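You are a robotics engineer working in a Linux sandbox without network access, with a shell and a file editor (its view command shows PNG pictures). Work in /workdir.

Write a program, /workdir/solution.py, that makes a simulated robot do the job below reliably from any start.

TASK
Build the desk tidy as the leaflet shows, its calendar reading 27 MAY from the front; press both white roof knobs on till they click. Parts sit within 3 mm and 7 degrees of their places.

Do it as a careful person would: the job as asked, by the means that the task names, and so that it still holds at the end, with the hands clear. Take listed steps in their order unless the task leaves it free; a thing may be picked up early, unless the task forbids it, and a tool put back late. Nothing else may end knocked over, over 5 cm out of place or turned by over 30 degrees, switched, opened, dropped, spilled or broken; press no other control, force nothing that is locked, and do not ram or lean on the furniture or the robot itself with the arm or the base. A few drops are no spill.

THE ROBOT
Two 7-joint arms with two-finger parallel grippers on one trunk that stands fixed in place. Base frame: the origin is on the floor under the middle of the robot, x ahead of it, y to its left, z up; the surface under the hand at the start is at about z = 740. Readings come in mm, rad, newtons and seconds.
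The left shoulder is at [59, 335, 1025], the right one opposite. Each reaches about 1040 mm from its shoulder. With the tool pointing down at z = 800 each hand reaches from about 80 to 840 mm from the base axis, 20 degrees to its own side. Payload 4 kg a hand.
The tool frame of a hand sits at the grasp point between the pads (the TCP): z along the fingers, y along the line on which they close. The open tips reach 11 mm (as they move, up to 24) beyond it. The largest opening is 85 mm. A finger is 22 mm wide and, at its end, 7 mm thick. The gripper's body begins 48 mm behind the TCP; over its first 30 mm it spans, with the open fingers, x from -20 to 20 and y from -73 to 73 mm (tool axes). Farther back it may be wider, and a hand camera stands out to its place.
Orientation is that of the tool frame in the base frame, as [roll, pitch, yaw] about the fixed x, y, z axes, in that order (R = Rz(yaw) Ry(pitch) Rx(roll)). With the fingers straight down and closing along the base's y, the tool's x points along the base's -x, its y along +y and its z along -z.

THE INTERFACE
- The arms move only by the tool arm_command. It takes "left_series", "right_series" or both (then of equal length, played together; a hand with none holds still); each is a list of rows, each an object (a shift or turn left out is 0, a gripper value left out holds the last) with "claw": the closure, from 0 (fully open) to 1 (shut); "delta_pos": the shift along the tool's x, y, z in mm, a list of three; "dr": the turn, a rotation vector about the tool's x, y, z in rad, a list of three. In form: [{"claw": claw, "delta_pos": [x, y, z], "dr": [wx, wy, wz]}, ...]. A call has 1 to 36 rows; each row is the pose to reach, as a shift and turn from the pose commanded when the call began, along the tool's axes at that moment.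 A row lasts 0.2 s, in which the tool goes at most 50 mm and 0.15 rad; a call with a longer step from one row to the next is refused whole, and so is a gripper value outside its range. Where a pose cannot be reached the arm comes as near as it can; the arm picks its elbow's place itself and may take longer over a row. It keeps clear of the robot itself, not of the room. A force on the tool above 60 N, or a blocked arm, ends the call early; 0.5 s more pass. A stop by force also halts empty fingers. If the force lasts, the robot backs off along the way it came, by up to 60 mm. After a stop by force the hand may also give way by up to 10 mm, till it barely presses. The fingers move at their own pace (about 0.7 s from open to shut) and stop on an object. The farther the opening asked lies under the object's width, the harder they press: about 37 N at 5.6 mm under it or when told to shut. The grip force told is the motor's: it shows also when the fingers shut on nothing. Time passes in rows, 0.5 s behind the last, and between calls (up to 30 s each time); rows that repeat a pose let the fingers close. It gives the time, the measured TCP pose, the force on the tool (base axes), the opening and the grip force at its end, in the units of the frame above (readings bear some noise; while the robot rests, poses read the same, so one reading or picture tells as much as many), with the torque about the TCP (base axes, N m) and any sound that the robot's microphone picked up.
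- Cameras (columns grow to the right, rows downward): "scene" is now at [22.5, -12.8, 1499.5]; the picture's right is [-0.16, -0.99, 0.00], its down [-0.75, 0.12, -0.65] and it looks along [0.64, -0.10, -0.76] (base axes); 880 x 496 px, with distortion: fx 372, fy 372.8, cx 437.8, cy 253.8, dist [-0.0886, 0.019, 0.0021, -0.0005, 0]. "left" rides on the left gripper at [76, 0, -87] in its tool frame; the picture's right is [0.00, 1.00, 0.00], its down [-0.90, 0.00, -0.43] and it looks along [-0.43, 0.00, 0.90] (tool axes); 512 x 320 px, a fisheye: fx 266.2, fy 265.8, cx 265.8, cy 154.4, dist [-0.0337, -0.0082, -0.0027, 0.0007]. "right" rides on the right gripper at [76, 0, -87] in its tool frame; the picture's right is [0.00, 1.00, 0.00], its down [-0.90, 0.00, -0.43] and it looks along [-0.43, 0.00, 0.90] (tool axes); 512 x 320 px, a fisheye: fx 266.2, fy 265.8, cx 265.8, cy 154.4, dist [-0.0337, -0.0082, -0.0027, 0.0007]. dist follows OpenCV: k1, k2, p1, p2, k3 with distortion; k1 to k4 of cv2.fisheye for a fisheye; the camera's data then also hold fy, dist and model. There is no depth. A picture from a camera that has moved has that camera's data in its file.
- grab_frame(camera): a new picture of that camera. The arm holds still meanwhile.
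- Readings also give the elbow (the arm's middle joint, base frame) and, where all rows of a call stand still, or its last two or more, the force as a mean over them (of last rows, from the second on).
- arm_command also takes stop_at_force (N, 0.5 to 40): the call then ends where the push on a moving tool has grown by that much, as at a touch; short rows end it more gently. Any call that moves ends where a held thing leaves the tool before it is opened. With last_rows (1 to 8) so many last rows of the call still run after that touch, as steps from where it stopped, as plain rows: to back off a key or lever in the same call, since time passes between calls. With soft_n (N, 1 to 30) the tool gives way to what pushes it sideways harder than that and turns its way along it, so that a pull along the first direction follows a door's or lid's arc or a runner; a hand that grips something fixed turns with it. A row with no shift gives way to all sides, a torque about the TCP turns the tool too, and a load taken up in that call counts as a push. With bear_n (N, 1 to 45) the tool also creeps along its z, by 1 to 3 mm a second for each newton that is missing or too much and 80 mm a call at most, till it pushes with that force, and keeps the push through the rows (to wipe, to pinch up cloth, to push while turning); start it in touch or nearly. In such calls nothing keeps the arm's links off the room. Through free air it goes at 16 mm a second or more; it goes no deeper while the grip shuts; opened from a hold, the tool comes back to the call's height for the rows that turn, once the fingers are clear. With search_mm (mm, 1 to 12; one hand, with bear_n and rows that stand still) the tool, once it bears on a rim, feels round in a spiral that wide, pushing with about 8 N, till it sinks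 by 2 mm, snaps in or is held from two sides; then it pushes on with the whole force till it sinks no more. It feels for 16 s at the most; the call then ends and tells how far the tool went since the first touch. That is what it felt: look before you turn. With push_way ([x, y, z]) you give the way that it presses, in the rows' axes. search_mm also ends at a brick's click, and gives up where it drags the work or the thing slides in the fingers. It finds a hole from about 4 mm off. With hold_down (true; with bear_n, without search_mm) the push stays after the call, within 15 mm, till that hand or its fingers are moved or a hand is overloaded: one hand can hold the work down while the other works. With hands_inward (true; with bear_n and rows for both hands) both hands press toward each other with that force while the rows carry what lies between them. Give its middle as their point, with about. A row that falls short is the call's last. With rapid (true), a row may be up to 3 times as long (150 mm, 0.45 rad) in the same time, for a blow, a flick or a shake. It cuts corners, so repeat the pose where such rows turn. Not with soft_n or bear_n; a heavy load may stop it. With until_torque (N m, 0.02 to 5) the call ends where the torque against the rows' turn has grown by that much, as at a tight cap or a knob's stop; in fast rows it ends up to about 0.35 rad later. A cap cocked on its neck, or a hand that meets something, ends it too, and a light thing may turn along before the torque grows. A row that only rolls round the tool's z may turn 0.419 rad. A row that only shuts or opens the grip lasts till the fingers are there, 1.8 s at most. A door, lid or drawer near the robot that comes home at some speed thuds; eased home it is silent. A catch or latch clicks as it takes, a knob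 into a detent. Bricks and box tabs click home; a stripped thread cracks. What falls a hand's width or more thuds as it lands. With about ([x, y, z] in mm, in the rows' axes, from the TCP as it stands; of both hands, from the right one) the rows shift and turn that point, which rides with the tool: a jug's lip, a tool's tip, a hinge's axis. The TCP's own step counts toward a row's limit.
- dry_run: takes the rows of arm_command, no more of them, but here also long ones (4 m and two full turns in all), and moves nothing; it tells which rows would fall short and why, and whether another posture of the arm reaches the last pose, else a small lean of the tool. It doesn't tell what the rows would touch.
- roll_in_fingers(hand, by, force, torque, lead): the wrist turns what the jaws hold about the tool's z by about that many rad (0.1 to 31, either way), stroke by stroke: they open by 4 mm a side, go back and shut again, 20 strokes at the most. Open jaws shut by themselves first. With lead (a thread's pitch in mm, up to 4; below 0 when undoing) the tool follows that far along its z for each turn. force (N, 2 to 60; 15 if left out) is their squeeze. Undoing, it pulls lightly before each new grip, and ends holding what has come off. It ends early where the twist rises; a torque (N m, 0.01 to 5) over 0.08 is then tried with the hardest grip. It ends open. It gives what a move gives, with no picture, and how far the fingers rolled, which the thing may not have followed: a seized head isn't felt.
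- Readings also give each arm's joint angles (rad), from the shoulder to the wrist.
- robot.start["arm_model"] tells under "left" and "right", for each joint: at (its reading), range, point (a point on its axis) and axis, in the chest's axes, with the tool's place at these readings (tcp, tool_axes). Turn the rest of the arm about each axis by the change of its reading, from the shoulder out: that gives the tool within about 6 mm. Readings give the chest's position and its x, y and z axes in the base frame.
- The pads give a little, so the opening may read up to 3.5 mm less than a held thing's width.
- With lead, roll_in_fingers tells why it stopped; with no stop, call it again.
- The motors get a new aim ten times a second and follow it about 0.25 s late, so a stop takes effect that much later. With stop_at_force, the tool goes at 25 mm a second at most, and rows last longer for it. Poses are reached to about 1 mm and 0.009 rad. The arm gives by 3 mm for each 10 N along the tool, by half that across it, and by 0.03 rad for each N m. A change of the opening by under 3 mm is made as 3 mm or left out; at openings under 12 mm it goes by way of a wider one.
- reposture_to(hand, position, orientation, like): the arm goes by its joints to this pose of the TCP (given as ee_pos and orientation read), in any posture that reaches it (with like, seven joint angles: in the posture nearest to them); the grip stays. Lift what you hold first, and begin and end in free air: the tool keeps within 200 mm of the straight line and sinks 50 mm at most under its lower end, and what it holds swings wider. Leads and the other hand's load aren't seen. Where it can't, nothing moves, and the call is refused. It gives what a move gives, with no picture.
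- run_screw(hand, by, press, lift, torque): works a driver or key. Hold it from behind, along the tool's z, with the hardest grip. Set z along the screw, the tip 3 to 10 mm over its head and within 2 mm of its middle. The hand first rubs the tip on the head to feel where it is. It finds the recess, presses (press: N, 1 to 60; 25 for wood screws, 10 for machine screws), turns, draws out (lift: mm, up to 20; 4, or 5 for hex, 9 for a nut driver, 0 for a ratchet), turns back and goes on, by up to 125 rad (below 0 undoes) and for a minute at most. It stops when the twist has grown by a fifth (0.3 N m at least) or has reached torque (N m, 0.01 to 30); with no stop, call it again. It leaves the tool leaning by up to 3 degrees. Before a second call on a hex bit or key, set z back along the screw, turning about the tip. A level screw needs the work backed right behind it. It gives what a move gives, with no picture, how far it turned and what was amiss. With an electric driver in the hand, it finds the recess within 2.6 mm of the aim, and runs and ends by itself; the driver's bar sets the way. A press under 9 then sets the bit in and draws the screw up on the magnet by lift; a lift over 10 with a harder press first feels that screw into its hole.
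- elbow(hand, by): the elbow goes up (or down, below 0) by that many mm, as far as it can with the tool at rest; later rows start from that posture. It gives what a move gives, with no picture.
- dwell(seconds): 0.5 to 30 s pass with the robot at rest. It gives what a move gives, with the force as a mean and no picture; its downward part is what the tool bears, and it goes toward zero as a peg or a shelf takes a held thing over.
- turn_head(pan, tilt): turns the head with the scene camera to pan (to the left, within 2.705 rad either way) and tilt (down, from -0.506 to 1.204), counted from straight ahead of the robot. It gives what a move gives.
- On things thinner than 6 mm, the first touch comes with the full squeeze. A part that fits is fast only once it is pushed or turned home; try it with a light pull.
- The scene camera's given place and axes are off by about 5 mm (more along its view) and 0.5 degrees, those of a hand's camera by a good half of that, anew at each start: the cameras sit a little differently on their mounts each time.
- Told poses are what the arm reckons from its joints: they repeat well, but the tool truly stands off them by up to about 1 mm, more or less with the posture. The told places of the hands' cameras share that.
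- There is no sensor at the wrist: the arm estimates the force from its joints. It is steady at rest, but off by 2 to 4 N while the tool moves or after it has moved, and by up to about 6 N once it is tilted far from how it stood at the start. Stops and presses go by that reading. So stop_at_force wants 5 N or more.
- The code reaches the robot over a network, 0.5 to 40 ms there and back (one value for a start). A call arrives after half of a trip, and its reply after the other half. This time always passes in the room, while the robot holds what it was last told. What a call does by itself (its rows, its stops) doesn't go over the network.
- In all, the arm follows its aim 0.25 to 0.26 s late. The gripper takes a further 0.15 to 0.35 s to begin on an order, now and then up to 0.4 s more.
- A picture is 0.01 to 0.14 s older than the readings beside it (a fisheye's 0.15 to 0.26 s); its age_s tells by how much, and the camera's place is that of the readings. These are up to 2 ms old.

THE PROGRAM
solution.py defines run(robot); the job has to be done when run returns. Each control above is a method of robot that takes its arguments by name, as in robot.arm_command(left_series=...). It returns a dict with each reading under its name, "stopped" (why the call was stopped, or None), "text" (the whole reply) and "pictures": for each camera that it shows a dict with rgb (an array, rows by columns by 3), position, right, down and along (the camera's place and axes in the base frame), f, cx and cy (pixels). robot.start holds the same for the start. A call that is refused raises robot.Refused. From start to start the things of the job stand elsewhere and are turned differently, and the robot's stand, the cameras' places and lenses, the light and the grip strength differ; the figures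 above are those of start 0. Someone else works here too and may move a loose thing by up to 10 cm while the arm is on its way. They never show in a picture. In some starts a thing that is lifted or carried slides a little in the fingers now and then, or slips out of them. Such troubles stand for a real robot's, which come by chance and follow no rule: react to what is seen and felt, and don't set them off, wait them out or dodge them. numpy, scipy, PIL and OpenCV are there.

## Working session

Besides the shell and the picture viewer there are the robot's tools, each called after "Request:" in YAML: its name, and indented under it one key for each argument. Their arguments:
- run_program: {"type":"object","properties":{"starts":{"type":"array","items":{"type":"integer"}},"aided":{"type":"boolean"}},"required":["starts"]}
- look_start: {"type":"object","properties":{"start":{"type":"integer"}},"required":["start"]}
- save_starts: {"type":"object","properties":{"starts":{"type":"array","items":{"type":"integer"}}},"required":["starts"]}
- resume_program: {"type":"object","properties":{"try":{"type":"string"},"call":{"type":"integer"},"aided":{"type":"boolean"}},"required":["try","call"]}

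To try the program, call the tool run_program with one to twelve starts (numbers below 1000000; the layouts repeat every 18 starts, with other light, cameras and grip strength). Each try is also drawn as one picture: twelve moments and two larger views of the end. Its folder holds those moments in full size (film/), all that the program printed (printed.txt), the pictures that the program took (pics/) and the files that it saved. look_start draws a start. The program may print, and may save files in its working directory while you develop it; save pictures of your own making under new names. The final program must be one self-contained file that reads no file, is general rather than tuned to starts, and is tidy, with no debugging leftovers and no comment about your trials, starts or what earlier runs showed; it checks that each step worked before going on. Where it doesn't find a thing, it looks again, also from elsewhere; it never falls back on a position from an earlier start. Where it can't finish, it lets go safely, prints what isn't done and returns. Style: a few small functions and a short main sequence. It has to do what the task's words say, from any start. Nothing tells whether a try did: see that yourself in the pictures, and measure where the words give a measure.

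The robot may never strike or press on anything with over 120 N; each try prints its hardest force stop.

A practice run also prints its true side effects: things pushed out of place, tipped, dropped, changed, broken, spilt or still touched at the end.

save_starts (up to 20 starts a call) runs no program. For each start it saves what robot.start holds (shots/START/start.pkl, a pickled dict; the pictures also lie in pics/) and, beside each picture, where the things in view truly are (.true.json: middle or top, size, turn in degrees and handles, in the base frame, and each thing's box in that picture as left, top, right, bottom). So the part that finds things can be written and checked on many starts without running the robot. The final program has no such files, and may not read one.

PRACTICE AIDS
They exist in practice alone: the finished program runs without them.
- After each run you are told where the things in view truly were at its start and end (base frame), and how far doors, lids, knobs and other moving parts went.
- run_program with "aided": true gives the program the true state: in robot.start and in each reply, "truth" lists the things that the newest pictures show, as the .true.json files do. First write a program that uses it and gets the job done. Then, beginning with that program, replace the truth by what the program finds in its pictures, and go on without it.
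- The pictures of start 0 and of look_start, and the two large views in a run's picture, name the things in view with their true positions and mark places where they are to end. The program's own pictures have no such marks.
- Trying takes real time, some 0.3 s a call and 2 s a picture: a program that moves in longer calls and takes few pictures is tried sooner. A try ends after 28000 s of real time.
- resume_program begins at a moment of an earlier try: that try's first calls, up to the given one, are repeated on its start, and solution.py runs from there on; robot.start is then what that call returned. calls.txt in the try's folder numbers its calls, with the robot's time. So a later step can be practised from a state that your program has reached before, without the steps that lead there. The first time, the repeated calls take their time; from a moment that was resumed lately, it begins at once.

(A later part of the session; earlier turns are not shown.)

```bash
cd /workdir/dev; ls; wc -l src/*.py; ls /workdir; nproc; free -g | head -2
```

```text
a1.py
build.sh
collect.py
cs.py
cs2.py
cs3.py
ds.py
ed.py
es.py
faces.pkl
hole.py
hues.py
hv.py
kb.py
kd.py
kv.py
kz.py
lg.sh
lib0.py
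log.txt
mklay.py
mock.py
pv.py
resume.py
rp.py
slides.py
sol.py
src
src_014
src_020
src_027
stats.py
sv.py
t1.py
t10.py
t11.py
t12.py
t13.py
t14.py
t15.py
t2.py
t20.py
t21.py
t22.py
t23.py
t24.py
t25.py
t26.py
t27.py
t28.py
t29.py
t3.py
t30.py
t31.py
t32.py
t33.py
t34.py
t35.py
t36.py
t37.py
t38.py
t39.py
t4.py
t40.py
t41.py
t42.py
t43.py
t44.py
t45.py
t46.py
t47.py
t48.py
t5.py
t6.py
t7.py
t8.py
t9.py
tail.py
tv.py
util.py
x1.py
x2.py
x3.py
x4.py
   104 src/00_head.py
   226 src/10_shape.py
    59 src/15_kit.py
   147 src/17_parts.py
   408 src/20_vision.py
   154 src/30_arm.py
   166 src/40_desk.py
   356 src/50_find.py
   242 src/60_plan.py
   518 src/70_job.py
  2380 total
dev
pics
runs
shots
solution.py
start0
2
               total        used        free      shared  buff/cache   available
Mem:               3           0           3           0           0           3
```

```bash
cd /workdir/dev; cat src/70_job.py
```

```text
# ---------------------------------------------------------------- handling

def hand_room(desk, T, gap):
    """How far the hand has to rise from T to be free of everything, open or shut."""
    return max(desk.headroom(gripper(width), T, gap=gap) for width in (0, 40, OPEN))


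def take_hold(arm, start, T, opening, width):
    """Comes in from start to round a part and shuts the fingers; tells whether they hold something that wide."""
    arm.move(start, start, width=opening)
    if arm.move(T, step=5, stop_at_force=10):
        arm.grip(0)
        NOTE("grip", width, arm.width)
        if max(width - 4, 1) < arm.width < width + 2:
            return True
    NOTE("missed", arm.stop, arm.T[2, 3] - T[2, 3])
    arm.grip(opening)
    arm.move(start)
    return False


def attach(arm, part, grip, T):
    """Notes that a part is in the hand, which was sent to T for this grip; the pads have squared it up."""
    miss = twist(inv(arm.T) @ T) * [1, 0, 1, 0, 1, 0]
    part.parent, part.local = arm, pose(miss[:3], miss[3:]) @ inv(grip.T)
    arm.held, arm.span = part, grip.width


def swing_round(desk, part):
    """Turns the roof on its rails between the open fingers, so that a hand that leans far out can grip it."""
    options, level = [], pose([*part.middle[:2], part.middle[2] - 3], Z * heading(part.T))
    for arm, way, grip in itertools.product(desk.arms, (DEG, -DEG), grips(1.7 * Z, Y, OPEN, (25, 35, 45))):
        tools = np.array([turned(level, a * way) @ grip.T for a in range(32, 81, 8)])
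        options.append((sweep_cost(desk, arm, tools, OPEN, part) + 5 * grip.cost, arm, way, tools))
    cost, arm, way, tools = min(options, key=lambda o: o[0])
    if cost < np.inf:
        NOTE("swing", arm.name, cost, way / DEG, np.degrees(np.arccos(-tools[0][2, 2])))
        desk.travel(arm, raised(tools[0], 45), OPEN)
        if arm.move(tools[0], step=5, stop_at_force=10) and arm.move(*tools, step=5, stop_at_force=12):
            part.T = turned(part.T, 38 * way)
        NOTE("swung", arm.stop, arm.force)
        arm.move(raised(arm.aim, 45))
    return cost < np.inf


def draw_out(desk, part):
    """Moves a part to where it has more room and is nearer: pushed from behind, or else drawn under a finger tip."""
    part.tried["touch"] += 1
    for on_top, shift in itertools.product((False, True) if part.tried["touch"] % 3 else (True, False), slides(desk, part)[:12]):
        for arm, T in touches(desk, part, -Z if on_top else unit(shift), shift):
            NOTE("draw", part.name, arm.name, on_top, shift, np.degrees(np.arccos(-T[2, 2])))
            desk.travel(arm, arm.lifted(T, T[2, 3] + hand_room(desk, T, 10)), 0)
            if arm.move(T, step=5, stop_at_force=10):
                arm.drag(shift) if on_top else arm.move(pose(shift) @ T, step=5, stop_at_force=12)
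                part.T = pose((arm.T - T)[:3, 3] * [1, 1, 0]) @ part.T
            NOTE("drawn", (arm.T - T)[:3, 3], arm.force, arm.stop)
            return arm.move(raised(arm.aim, hand_room(desk, arm.aim, 10)), step=10)


def pick_up(desk, part, views):
    """Looks once more at a part that was found in the views, grips it and lifts it; gives the planned step."""
    step = plan(desk, part)
    if not step:
        if not (is_nearly_in(desk, part) or part.shape is ROOF and swing_round(desk, part)):
            draw_out(desk, part)
        raise Mishap("there is no way to grip it as it lies")
    arm, T, before = step.arm, step.take @ step.grip.T, part.T
    desk.travel(arm, arm.lifted(T, T[2, 3] + hand_room(desk, T, 15)), OPEN)
    seen = settle(desk, [desk.look(arm), *views], part, [part.T])
    if misfit(part.T, before) > 12 or not (seen or part.racked):
        raise Mishap("it is not as it was")
    T, rise = part.T @ inv(before) @ T, desk.lift(part)
    if not take_hold(arm, arm.lifted(T, max(arm.aim[2, 3], T[2, 3])), T, step.opening, step.grip.width):
        raise Mishap("the fingers missed it")
    attach(arm, part, step.grip, T)
    arm.move(raised(T, 12), step=6) and arm.move(raised(T, rise), step=20)
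    if part.shape is KNOB and part.goes > 1 and arm.width < step.grip.width - 0.15:
        part.askew = True
        raise Mishap("it is gripped by its flats, so it was not on its foot")
    return step


def measure_held(desk, arm, views):
    """Fits the held part's pose in the fingers, which leave it free only along their pads."""
    part, pads = arm.held, aimed(15 * Z, Y, Z)
    views = [view.seen_from(view.hands[desk.arms.index(arm)].T @ pads) for view in views]
    T = inv(pads) @ part.local
    if part.shape is KNOB:
        slid, leeway = [pose(Y * by) @ T for by in (3, -3)], [0.15, 2, 0.3, 0, 0, 0]
    else:
        starts = [spin(Z, a * DEG) @ T for a in range(-24, 25, 4)]
        slid, leeway = [search(views[0], [Body(part.shape)], starts, 14)[0][1]], [2, 2, 0.3, 0.004, 0.004, 0.04]
    tries = [(T, STILL, 0.1), (T, leeway, 0.05), *((U, leeway, 0) for U in slid)]
    results = [refine(views, part.shape, U, np.eye(4), free) for U, free, _ in tries]
    best = results[np.argmax([result.edges + trust for result, (_, _, trust) in zip(results, tries)])]
    NOTE("held", np.round([r.edges for r in results], 2), best.hue, twist(best.T @ inv(T)) / [1, 1, 1, DEG, DEG, DEG])
    part.local = pads @ best.T


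def post_watcher(desk, arm, lowest):
    """Brings the other hand to where it sees the held part from the side, out of the way down to a tool pose."""
    part, watcher = Body(arm.held.shape, arm.held.T), desk.other(arm)
    hands = [Body(gripper(OPEN), T) for T in between(raised(arm.T, 100), lowest, 5)]
    for T in itertools.islice(desk.viewpoints(watcher, part, min(170 + part.shape.size.max() / 1.5, 235), keep_off=hands), 4):
        try:
            return desk.travel(watcher, T, OPEN)
        except Mishap as why:
            NOTE("watcher", why)
    desk.park(watcher)


def side_views(desk, arm):
    """The other hand's view of the tidy, if it is watching, brought into line with what this hand has measured."""
    watcher, tidy = desk.other(arm), desk.tidy()
    if watcher.aim is watcher.rest:
        return []
    view = desk.look(watcher)
    view.camera = copy.copy(watcher.camera)
    fit([view], tidy, {view.camera: [1.5] * 3 + [0.004] * 3}, desk.things(*tidy))
    return [view]


def hand_over(desk, part, step):
    """Passes the held part to the other hand; gives that hand's step."""
    giver, (taker, grip, opening) = step.arm, step.then[:3]
    desk.travel(giver, step.leave @ inv(part.local))
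    post_watcher(desk, giver, giver.aim)
    views = [desk.look(taker), desk.look(giver)]
    measure_held(desk, giver, views)
    desk.travel(taker, part.T @ grip.T @ pose(-Z * BACK_OFF), OPEN)
    measure_held(desk, giver, [desk.look(taker), desk.look(giver)])
    T = part.T @ grip.T
    if not take_hold(taker, T @ pose(-Z * BACK_OFF), T, opening, grip.width):
        raise Mishap("the other hand missed it")
    giver.release()
    attach(taker, part, grip, T)
    giver.grip(min(step.grip.width + 16, OPEN))
    giver.move(giver.aim @ pose(-Z * BACK_OFF), step=15)
    return step.then


def let_go(desk, arm, width):
    """Opens the fingers and takes the hand up and away."""
    arm.move(arm.T)
    arm.release()
    arm.grip(min(width, OPEN))
    arm.move(raised(arm.aim, hand_room(desk, arm.aim, 12)), step=15)


def lay_down(desk, arm, place):
    """Lays the held part on the table."""
    part = arm.held
    desk.travel(arm, raised(place @ inv(part.local), desk.headroom(part.shape, place) + 20))
    measure_held(desk, arm, [desk.look(arm)])
    T = place @ inv(part.local)
    arm.move(raised(T, 10), step=5, stop_at_force=10) and arm.feel(raised(T, -0.5), force=7)
    let_go(desk, arm, arm.span + 16)
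    part.T = raised(place, TABLE_TOP - put(place, part.shape.frame)[:, 2].min())


def lift_clear(desk, arm):
    """Raises the hand straight up till it and its load are free."""
    rise = max(desk.headroom(body.shape, body.T) for body in arm.bodies(arm.T))
    arm.move(raised(arm.aim, rise), step=5, stop_at_force=20)


def put_away(desk, arm):
    """Lays a held part that cannot be set in on a free spot, as flat as the grip allows."""
    part, options = arm.held, []
    lift_clear(desk, arm)
    middle = part.local @ pose(part.shape.middle)
    for at, *angles in itertools.product(free_spots(desk, part), range(0, 360, 45), range(125, 181, 11), range(0, 360, 45)):
        T = pose(turn=Rotation.from_euler("ZYZ", angles, True).as_matrix())
        T = pose(at - (T @ middle)[:3, 3]) @ T
        rise = TABLE_TOP + 1 - min(put(body.T, body.shape.hull)[:, 2].min() for body in arm.bodies(T))
        options.append((rise / 3 + arm.strain(raised(T, rise)) + arm.strain(raised(T, rise + 80)), raised(T, rise)))
    lay_down(desk, arm, min(options, key=lambda o: o[0])[1] @ part.local)


FEELERS = [(0, 0)] * 2 + [(r * np.cos(a), r * np.sin(a)) for r, n in ((0.8, 4), (1.4, 6)) for a in np.arange(n) * 2 * np.pi / n]


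def lower(desk, arm, part, aside):
    """Lifts the held part off any rim, levels it, and leads it down its way, a little aside, till it touches."""
    goal, end = desk.goal(part) @ pose([*aside, 0]), part.way[-1]
    now, foot = inv(goal) @ part.T, part.shape.corners[::2]
    rise = 2.5 + np.ptp(put(now, foot)[:, 2]) * (part.shape is not KNOB)
    way = [W for W in part.way if W[2, 3] < now[2, 3] + rise] or [end]
    over = pose([*way[0][:2, 3], now[2, 3] + rise], way[0][:3, :3])
    arm.move(raised(arm.aim, rise), goal @ over @ inv(part.local), step=5)
    arm.feel(*(goal @ W @ inv(part.local) for W in [*way, raised(end, 0 if end[2, 3] else -2)]))
    NOTE("lower", tuple(aside), height_over(desk, part), arm.force, arm.stop)


def height_over(desk, part):
    """How far a part is above the end of its way."""
    return (inv(desk.goal(part)) @ part.T)[2, 3] - part.way[-1][2, 3]


def is_down(desk, part):
    return height_over(desk, part) < (4.5 if part.shape is KNOB else 3.2)


def measure_both(desk, arm, views):
    """Measures the tidy and the held part, with a new picture from each hand."""
    views.append(desk.look(arm))
    measure_tidy(desk, views[-3:])
    measure_held(desk, arm, side_views(desk, arm) + views[-1:])


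def line_up(desk, arm, part):
    """Brings the held part to just over its place; gives the views taken on the way."""
    def over(height):
        return raised(desk.goal(part) @ part.way[0] @ inv(part.local), height)

    mouth = desk.headroom(part.shape, desk.goal(part) @ part.way[0], gap=3.5)
    desk.travel(arm, over(mouth + 32))
    views = desk.stereo(arm)
    check_tidy(desk, views)
    arm.move(over(mouth + 32), over(mouth + 14), step=15)
    if part.shape is not KNOB:
        post_watcher(desk, arm, over(0))
    for _ in range(3):
        measure_both(desk, arm, views)
        if misfit(arm.T, over(mouth + 14)) < 4:
            break
        arm.move(over(mouth + 14), step=5)
    return views


def set_in(desk, arm, part):
    """Sets the held part in its place. Where it meets a rim, it is measured again and tried a little to the side."""
    def has_swung():
        return apart(hold, part.local)[1] > 15 * DEG

    views = line_up(desk, arm, part)
    hold = part.local
    for aside in FEELERS:
        lower(desk, arm, part, aside)
        if not is_down(desk, part):
            measure_both(desk, arm, views)
        if is_down(desk, part) or has_swung():
            break
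    if not is_down(desk, part):
        part.askew = part.shape is KNOB
        (put_away if part.askew or has_swung() else lift_clear)(desk, arm)
        raise Mishap("it does not go in")
    if part.shape is KNOB:
        arm.press(34)
        NOTE("pressed", (inv(desk.goal(part)) @ part.T)[:3, 3], arm.force, arm.stop)
    let_go(desk, arm, let_go_width(arm.span))
    part.T = desk.goal(part) @ pose(part.way[-1][:3, 3] * [1, 1, 0])


def poke_from(desk, frame, at):
    """Brings a hand, shut and upright, over a point in a frame; gives the arm and the pose with the tips there."""
    options = [(arm, frame @ aimed(at + Z * tip_reach(0), -Z, way * Y)) for arm in desk.arms for way in (1, -1)]
    costs = [arm.strain(T) + arm.strain(raised(T, 90)) + arm.detour(T) + 3 * (arm.aim is arm.rest) for arm, T in options]
    if min(costs) == np.inf:
        raise Mishap("it is out of reach")
    arm, T = options[np.argmin(costs)]
    desk.travel(arm, raised(T, hand_room(desk, T, 10)), 0)
    return arm, T


def push_home(desk, part):
    """Pushes a part to the back with the shut fingers."""
    goal = desk.goal(part)
    short = min(put(inv(goal) @ part.T, part.shape.corners)[:, 1].min() - part.shape.lo[1], 0) - 6
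    tips = [0, part.shape.lo[1] - (14.5 if part.shape is DRAWER else 6.7) + short, part.shape.lo[2] + part.push]
    arm, start = poke_from(desk, goal, tips)
    above, end = arm.aim, pose((0.6 - short) * goal[:3, 1]) @ start
    arm.move(start, step=5, stop_at_force=10) and arm.feel(end, force=8)
    NOTE("push", (inv(end) @ arm.T)[:3, 3], arm.stop)
    part.T = pose(goal[:3, 1] * min((arm.T - end)[:3, 3] @ goal[:3, 1] + 1, 0)) @ goal
    arm.move(pose(-5 * goal[:3, 1]) @ arm.aim, above, step=15)


def press_home(desk, part, clicks):
    """Presses a knob with the shut fingers, unless it has clicked already; tells whether it is home."""
    if desk.clicks == clicks:
        arm, T = poke_from(desk, desk.goal(part), KNOB.radius * Z)
        above = arm.aim
        arm.move(raised(T, 5), step=5, stop_at_force=10)
        arm.press(40)
        NOTE("poked", (inv(T) @ arm.T)[:3, 3], arm.force, arm.stop)
        arm.move(above, step=15)
    if desk.clicks == clicks:
        return examine(desk, part)
    part.T = desk.base.T @ part.place
    return sits_well(desk, part)


RAILS = 6


def strokes(desk, part, hole):
    """Ways to roll a knob onto its foot between the finger tips' inner edges, each (cost, arm, start, end)."""
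    height = np.sqrt(KNOB.radius ** 2 - RAILS ** 2 / 4)
    centre = np.r_[part.middle[:2], desk.floor(part.middle) + KNOB.radius]
    for arm, heading, flip in itertools.product(desk.arms, range(0, 360, 10), (1, -1)):
        ahead, aside = spin(Z, heading * DEG)[:3, :2].T
        angle = np.pi - np.arctan2(hole @ ahead, hole[2]) - 0.2
        start = aimed(centre + Z * (height + tip_reach(RAILS) - 3) - ahead * min(height * angle / 2, 10), -Z, flip * aside)
        end = pose(ahead * (KNOB.radius + height) * angle) @ start
        cost = arm.strain(np.array([start, end, raised(start, 60)])).sum() + arm.detour(start) / 3 + 3 * angle
        if abs(hole @ aside) < 0.15 and cost < np.inf:
            rolled = [Body(KNOB, pose(centre + ahead * way + Z)) for way in (15, 30)]
            hands = [Body(gripper(RAILS), T) for T in between(start, end, 4) + [start]]
            if (desk.room(hands, part) > 3 and desk.room(rolled, part, desk.mat) > 4.5
                    and desk.floor(rolled[-1].middle) == desk.floor(centre)):
                yield cost, arm, start, end


def on_its_foot(desk, part, views):
    """Tells whether a knob stands with its hole down. If not, it is rolled over, or taken up for want of room.

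    One that is known to lie askew, though its hole does not show, is rolled half a turn to bring the hole up.
    """
    hole = hole_in([*views, *views_of(desk, part, 150, 3 * (part.goes > 1))], part.middle)
    if hole[2] < -0.8 and not part.askew:
        return True
    stroke = min(strokes(desk, part, Z if hole[2] < -0.8 else hole), key=lambda stroke: stroke[0], default=None)
    if stroke and part.middle[2] < desk.floor(part.middle) + 12:
        _, arm, start, end = stroke
        desk.travel(arm, raised(start, hand_room(desk, start, 10)), RAILS)
        arm.move(start, step=3, stop_at_force=15) and arm.move(end, end, step=3, stop_at_force=15)
        NOTE("rolled", arm.force, arm.stop, arm.width)
        part.T, part.askew = pose(0.53 * (end - start)[:3, 3]) @ part.T, False
        arm.move(raised(arm.aim, hand_room(desk, arm.aim, 10)), step=5)
    else:
        pick_up(desk, part, views)
    return False


def offset(desk, part):
    """How a part is shifted and turned from its place."""
    place = desk.base.T @ part.place
    part.T = min((part.T @ S for S in part.same), key=lambda T: apart(T, place)[1])
    return twist(inv(place) @ part.T) * ([1, 1, 1.5, 0, 0, 0] if part.shape is KNOB else 1)


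def is_within(desk, part, distance, degrees):
    off = offset(desk, part)
    return np.linalg.norm(off[:3]) < distance and np.linalg.norm(off[3:]) < degrees * DEG


def is_nearly_in(desk, part):
    return is_within(desk, part, 8, 10)


def count_as_set(desk, part):
    """From now on the part moves with the base. Slotted parts are where their slots hold them."""
    off = offset(desk, part) * ([1, 1, 0, 0, 0, 1] if part.on or part.shape.size[:2].min() > 12 else 0)
    part.parent, part.seat = desk.base, part.place @ pose(off[:3], off[3:])
    part.local = part.seat


def level_out(desk, part, views):
    """Takes a half hidden part to rest level near its place, if the views bear that out."""
    level = Body(part.shape, desk.goal(part))
    edges = share(fit(views, [level], {level: [0.1, 0.1, 0.01, 1e-4, 1e-4, 0.003]}, desk.things(part)))
    NOTE("level", edges, twist(inv(desk.base.T @ part.place) @ level.T) / [1, 1, 1, DEG, DEG, DEG])
    if edges > 0.45:
        part.T = level.T


def sits_well(desk, part, views=()):
    """Whether a part, as measured in the views, is in its place; if so it counts as set."""
    if part.push and is_nearly_in(desk, part) and not is_within(desk, part, 2.6, 5):
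        level_out(desk, part, views)
    if is_within(desk, part, 2.6, 5):
        count_as_set(desk, part)
    return part.placed


def stands_out(desk, part):
    """Whether a part only wants pushing home: a knob down its peg, another part to the back."""
    x, y, z, *turn = offset(desk, part)
    if part.shape is KNOB:
        return np.hypot(x, y) < 4 and abs(z) < 8
    return part.push and -45 < y < -1.5 and np.all(np.abs([x, z, *turn]) < [4, 2.5, 0.08, 0.08, 0.3])


def examine(desk, part):
    """Measures the tidy, and in it a part that was just let go; tells whether that was seen sitting well."""
    arm = min(desk.arms, key=lambda arm: np.linalg.norm((arm.T[:3, 3] - part.middle)[:2]))
    above = arm.lifted(arm.aim, arm.aim[2, 3] + hand_room(desk, arm.aim, 25))
    arm.move(above, above, width=OPEN)
    views = desk.stereo(arm) if desk.other(arm).aim is desk.other(arm).rest else [desk.look(arm)]
    before = desk.base.T
    follow_tidy(desk, views)
    views += side_views(desk, arm)
    part.T = desk.base.T @ inv(before) @ part.T
    leeway = [1.5, 1.5, 1.5, *[1e-4 if part.shape is KNOB else 0.02] * 3]
    edges = share(fit(views, [part], {part: leeway}, desk.things(part)))
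    if part.prints:
        read_prints(desk, views, part)
    NOTE("SITS", part.name, edges, offset(desk, part) / [1, 1, 1, DEG, DEG, DEG])
    return edges > 0.45 and sits_well(desk, part, views)


def deliver(desk, part, step):
    """Does with the held part what the step says; tells whether it has been set in."""
    if step.then:
        step = hand_over(desk, part, step)
    if not step.final:
        return lay_down(desk, step.arm, step.leave)
    part.local = part.local @ inv(step.leave) @ desk.goal(part)
    for last in (False, False, True):
        try:
            set_in(desk, step.arm, part)
            return True
        except Mishap as why:
            if last or not step.arm.held:
                raise
            print(f"{part.name}: {why}; trying again")


def attempt(desk, part):
    """Has one go at a part from wherever it is; tells whether it then sits in its place."""
    for arm in desk.arms:
        if arm.held:
            put_away(desk, arm)
    part.goes += 1
    views, clicks = find(desk, part), desk.clicks
    if is_within(desk, part, 45, 20):
        follow_tidy(desk, views)
    if part.shape is not KNOB and sits_well(desk, part, views):
        return True
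    if part.shape is KNOB and not on_its_foot(desk, part, views):
        return False
    if not stands_out(desk, part) and not deliver(desk, part, pick_up(desk, part, views)):
        return False
    if part.shape is KNOB:
        return press_home(desk, part, clicks)
    if part.push and (stands_out(desk, part) or part.way[-1][1, 3] < -2):
        push_home(desk, part)
    return examine(desk, part)


def persist(desk, name, action, goes):
    """Repeats an action till it tells of success."""
    for _ in range(goes):
        try:
            if action():
                return True
        except Mishap as why:
            NOTE("MISHAP", why)
            print(f"{name}: {why}")
    return False


def install(desk, part):
    if not persist(desk, part.name, lambda: attempt(desk, part), 30 if part.shape is KNOB else 12):
        if part.local is None or part.parent or not is_nearly_in(desk, part):
            raise Trouble(f"the {part.name} would not go in its place")
        print(f"Not done: the {part.name} is a little off its place")
        count_as_set(desk, part)


def bring_round(desk):
    """Slides the tidy by its back wall toward where it faces the robot; tells whether that is all there is to do."""
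    wall, route, options = desk.parts["back wall"], np.array(drag_route(desk)), []
    for arm, grip in itertools.product(desk.arms, wall.holds) if len(route) > 5 else ():
        tools = route @ wall.place @ grip.T
        smooth = np.abs(np.diff(arm.posture(tools), axis=0)).max(1) < 0.7
        tools = tools[:np.argmin(np.r_[smooth, False]) + 1]
        cost = arm.strain(tools).mean() + arm.strain(raised(tools[[0, -1]], 50)).sum() + grip.cost
        if cost < np.inf and desk.room([Body(gripper(22), T) for T in tools[::3]], *desk.tidy()) > 3:
            options.append((cost + 3 * (arm.aim is arm.rest) - 2 * len(tools), arm, grip, tools))
    if not options:
        return True
    cost, arm, grip, tools = min(options, key=lambda o: o[0])
    NOTE("dragging", arm.name, len(tools), len(route), cost)
    desk.travel(arm, raised(tools[0], 40))
    if take_hold(arm, arm.aim, tools[0], 26, grip.width):
        arm.move(*tools, step=10)
        desk.base.T = route[np.argmin([misfit(T, arm.T) for T in tools])]
        arm.grip(26)
        arm.move(raised(arm.aim, 40))
    above = raised(arm.aim, hand_room(desk, arm.aim, 25))
    arm.move(above, above, width=OPEN)
    check_tidy(desk, desk.stereo(arm))


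def build(desk):
    for part in desk.parts.values():
        if not part.placed:
            install(desk, part)
            if part.shape is BACK_WALL:
                persist(desk, "base", lambda: bring_round(desk), 5)


def withdraw(desk):
    """Lays down whatever is still held, and takes both hands out of the way."""
    for arm in sorted(desk.arms, key=lambda arm: arm.held is not None):
        try:
            if arm.held:
                put_away(desk, arm)
            desk.park(arm)
        except (Trouble, desk.robot.Refused) as why:
            print("Not withdrawn:", why)


def run(robot):
    desk = Desk(robot)
    try:
        survey(desk)
        rough = desk.base.middle
        for arm in desk.arms:
            calibrate(desk, arm)
        correct_survey(desk, (desk.base.middle - rough) * [1, 1, 0])
        build(desk)
    except (Trouble, robot.Refused) as why:
        print("Stopped:", why)
        print("Not done:", ", ".join(part.name for part in desk.parts.values() if not part.placed))
    withdraw(desk)
```

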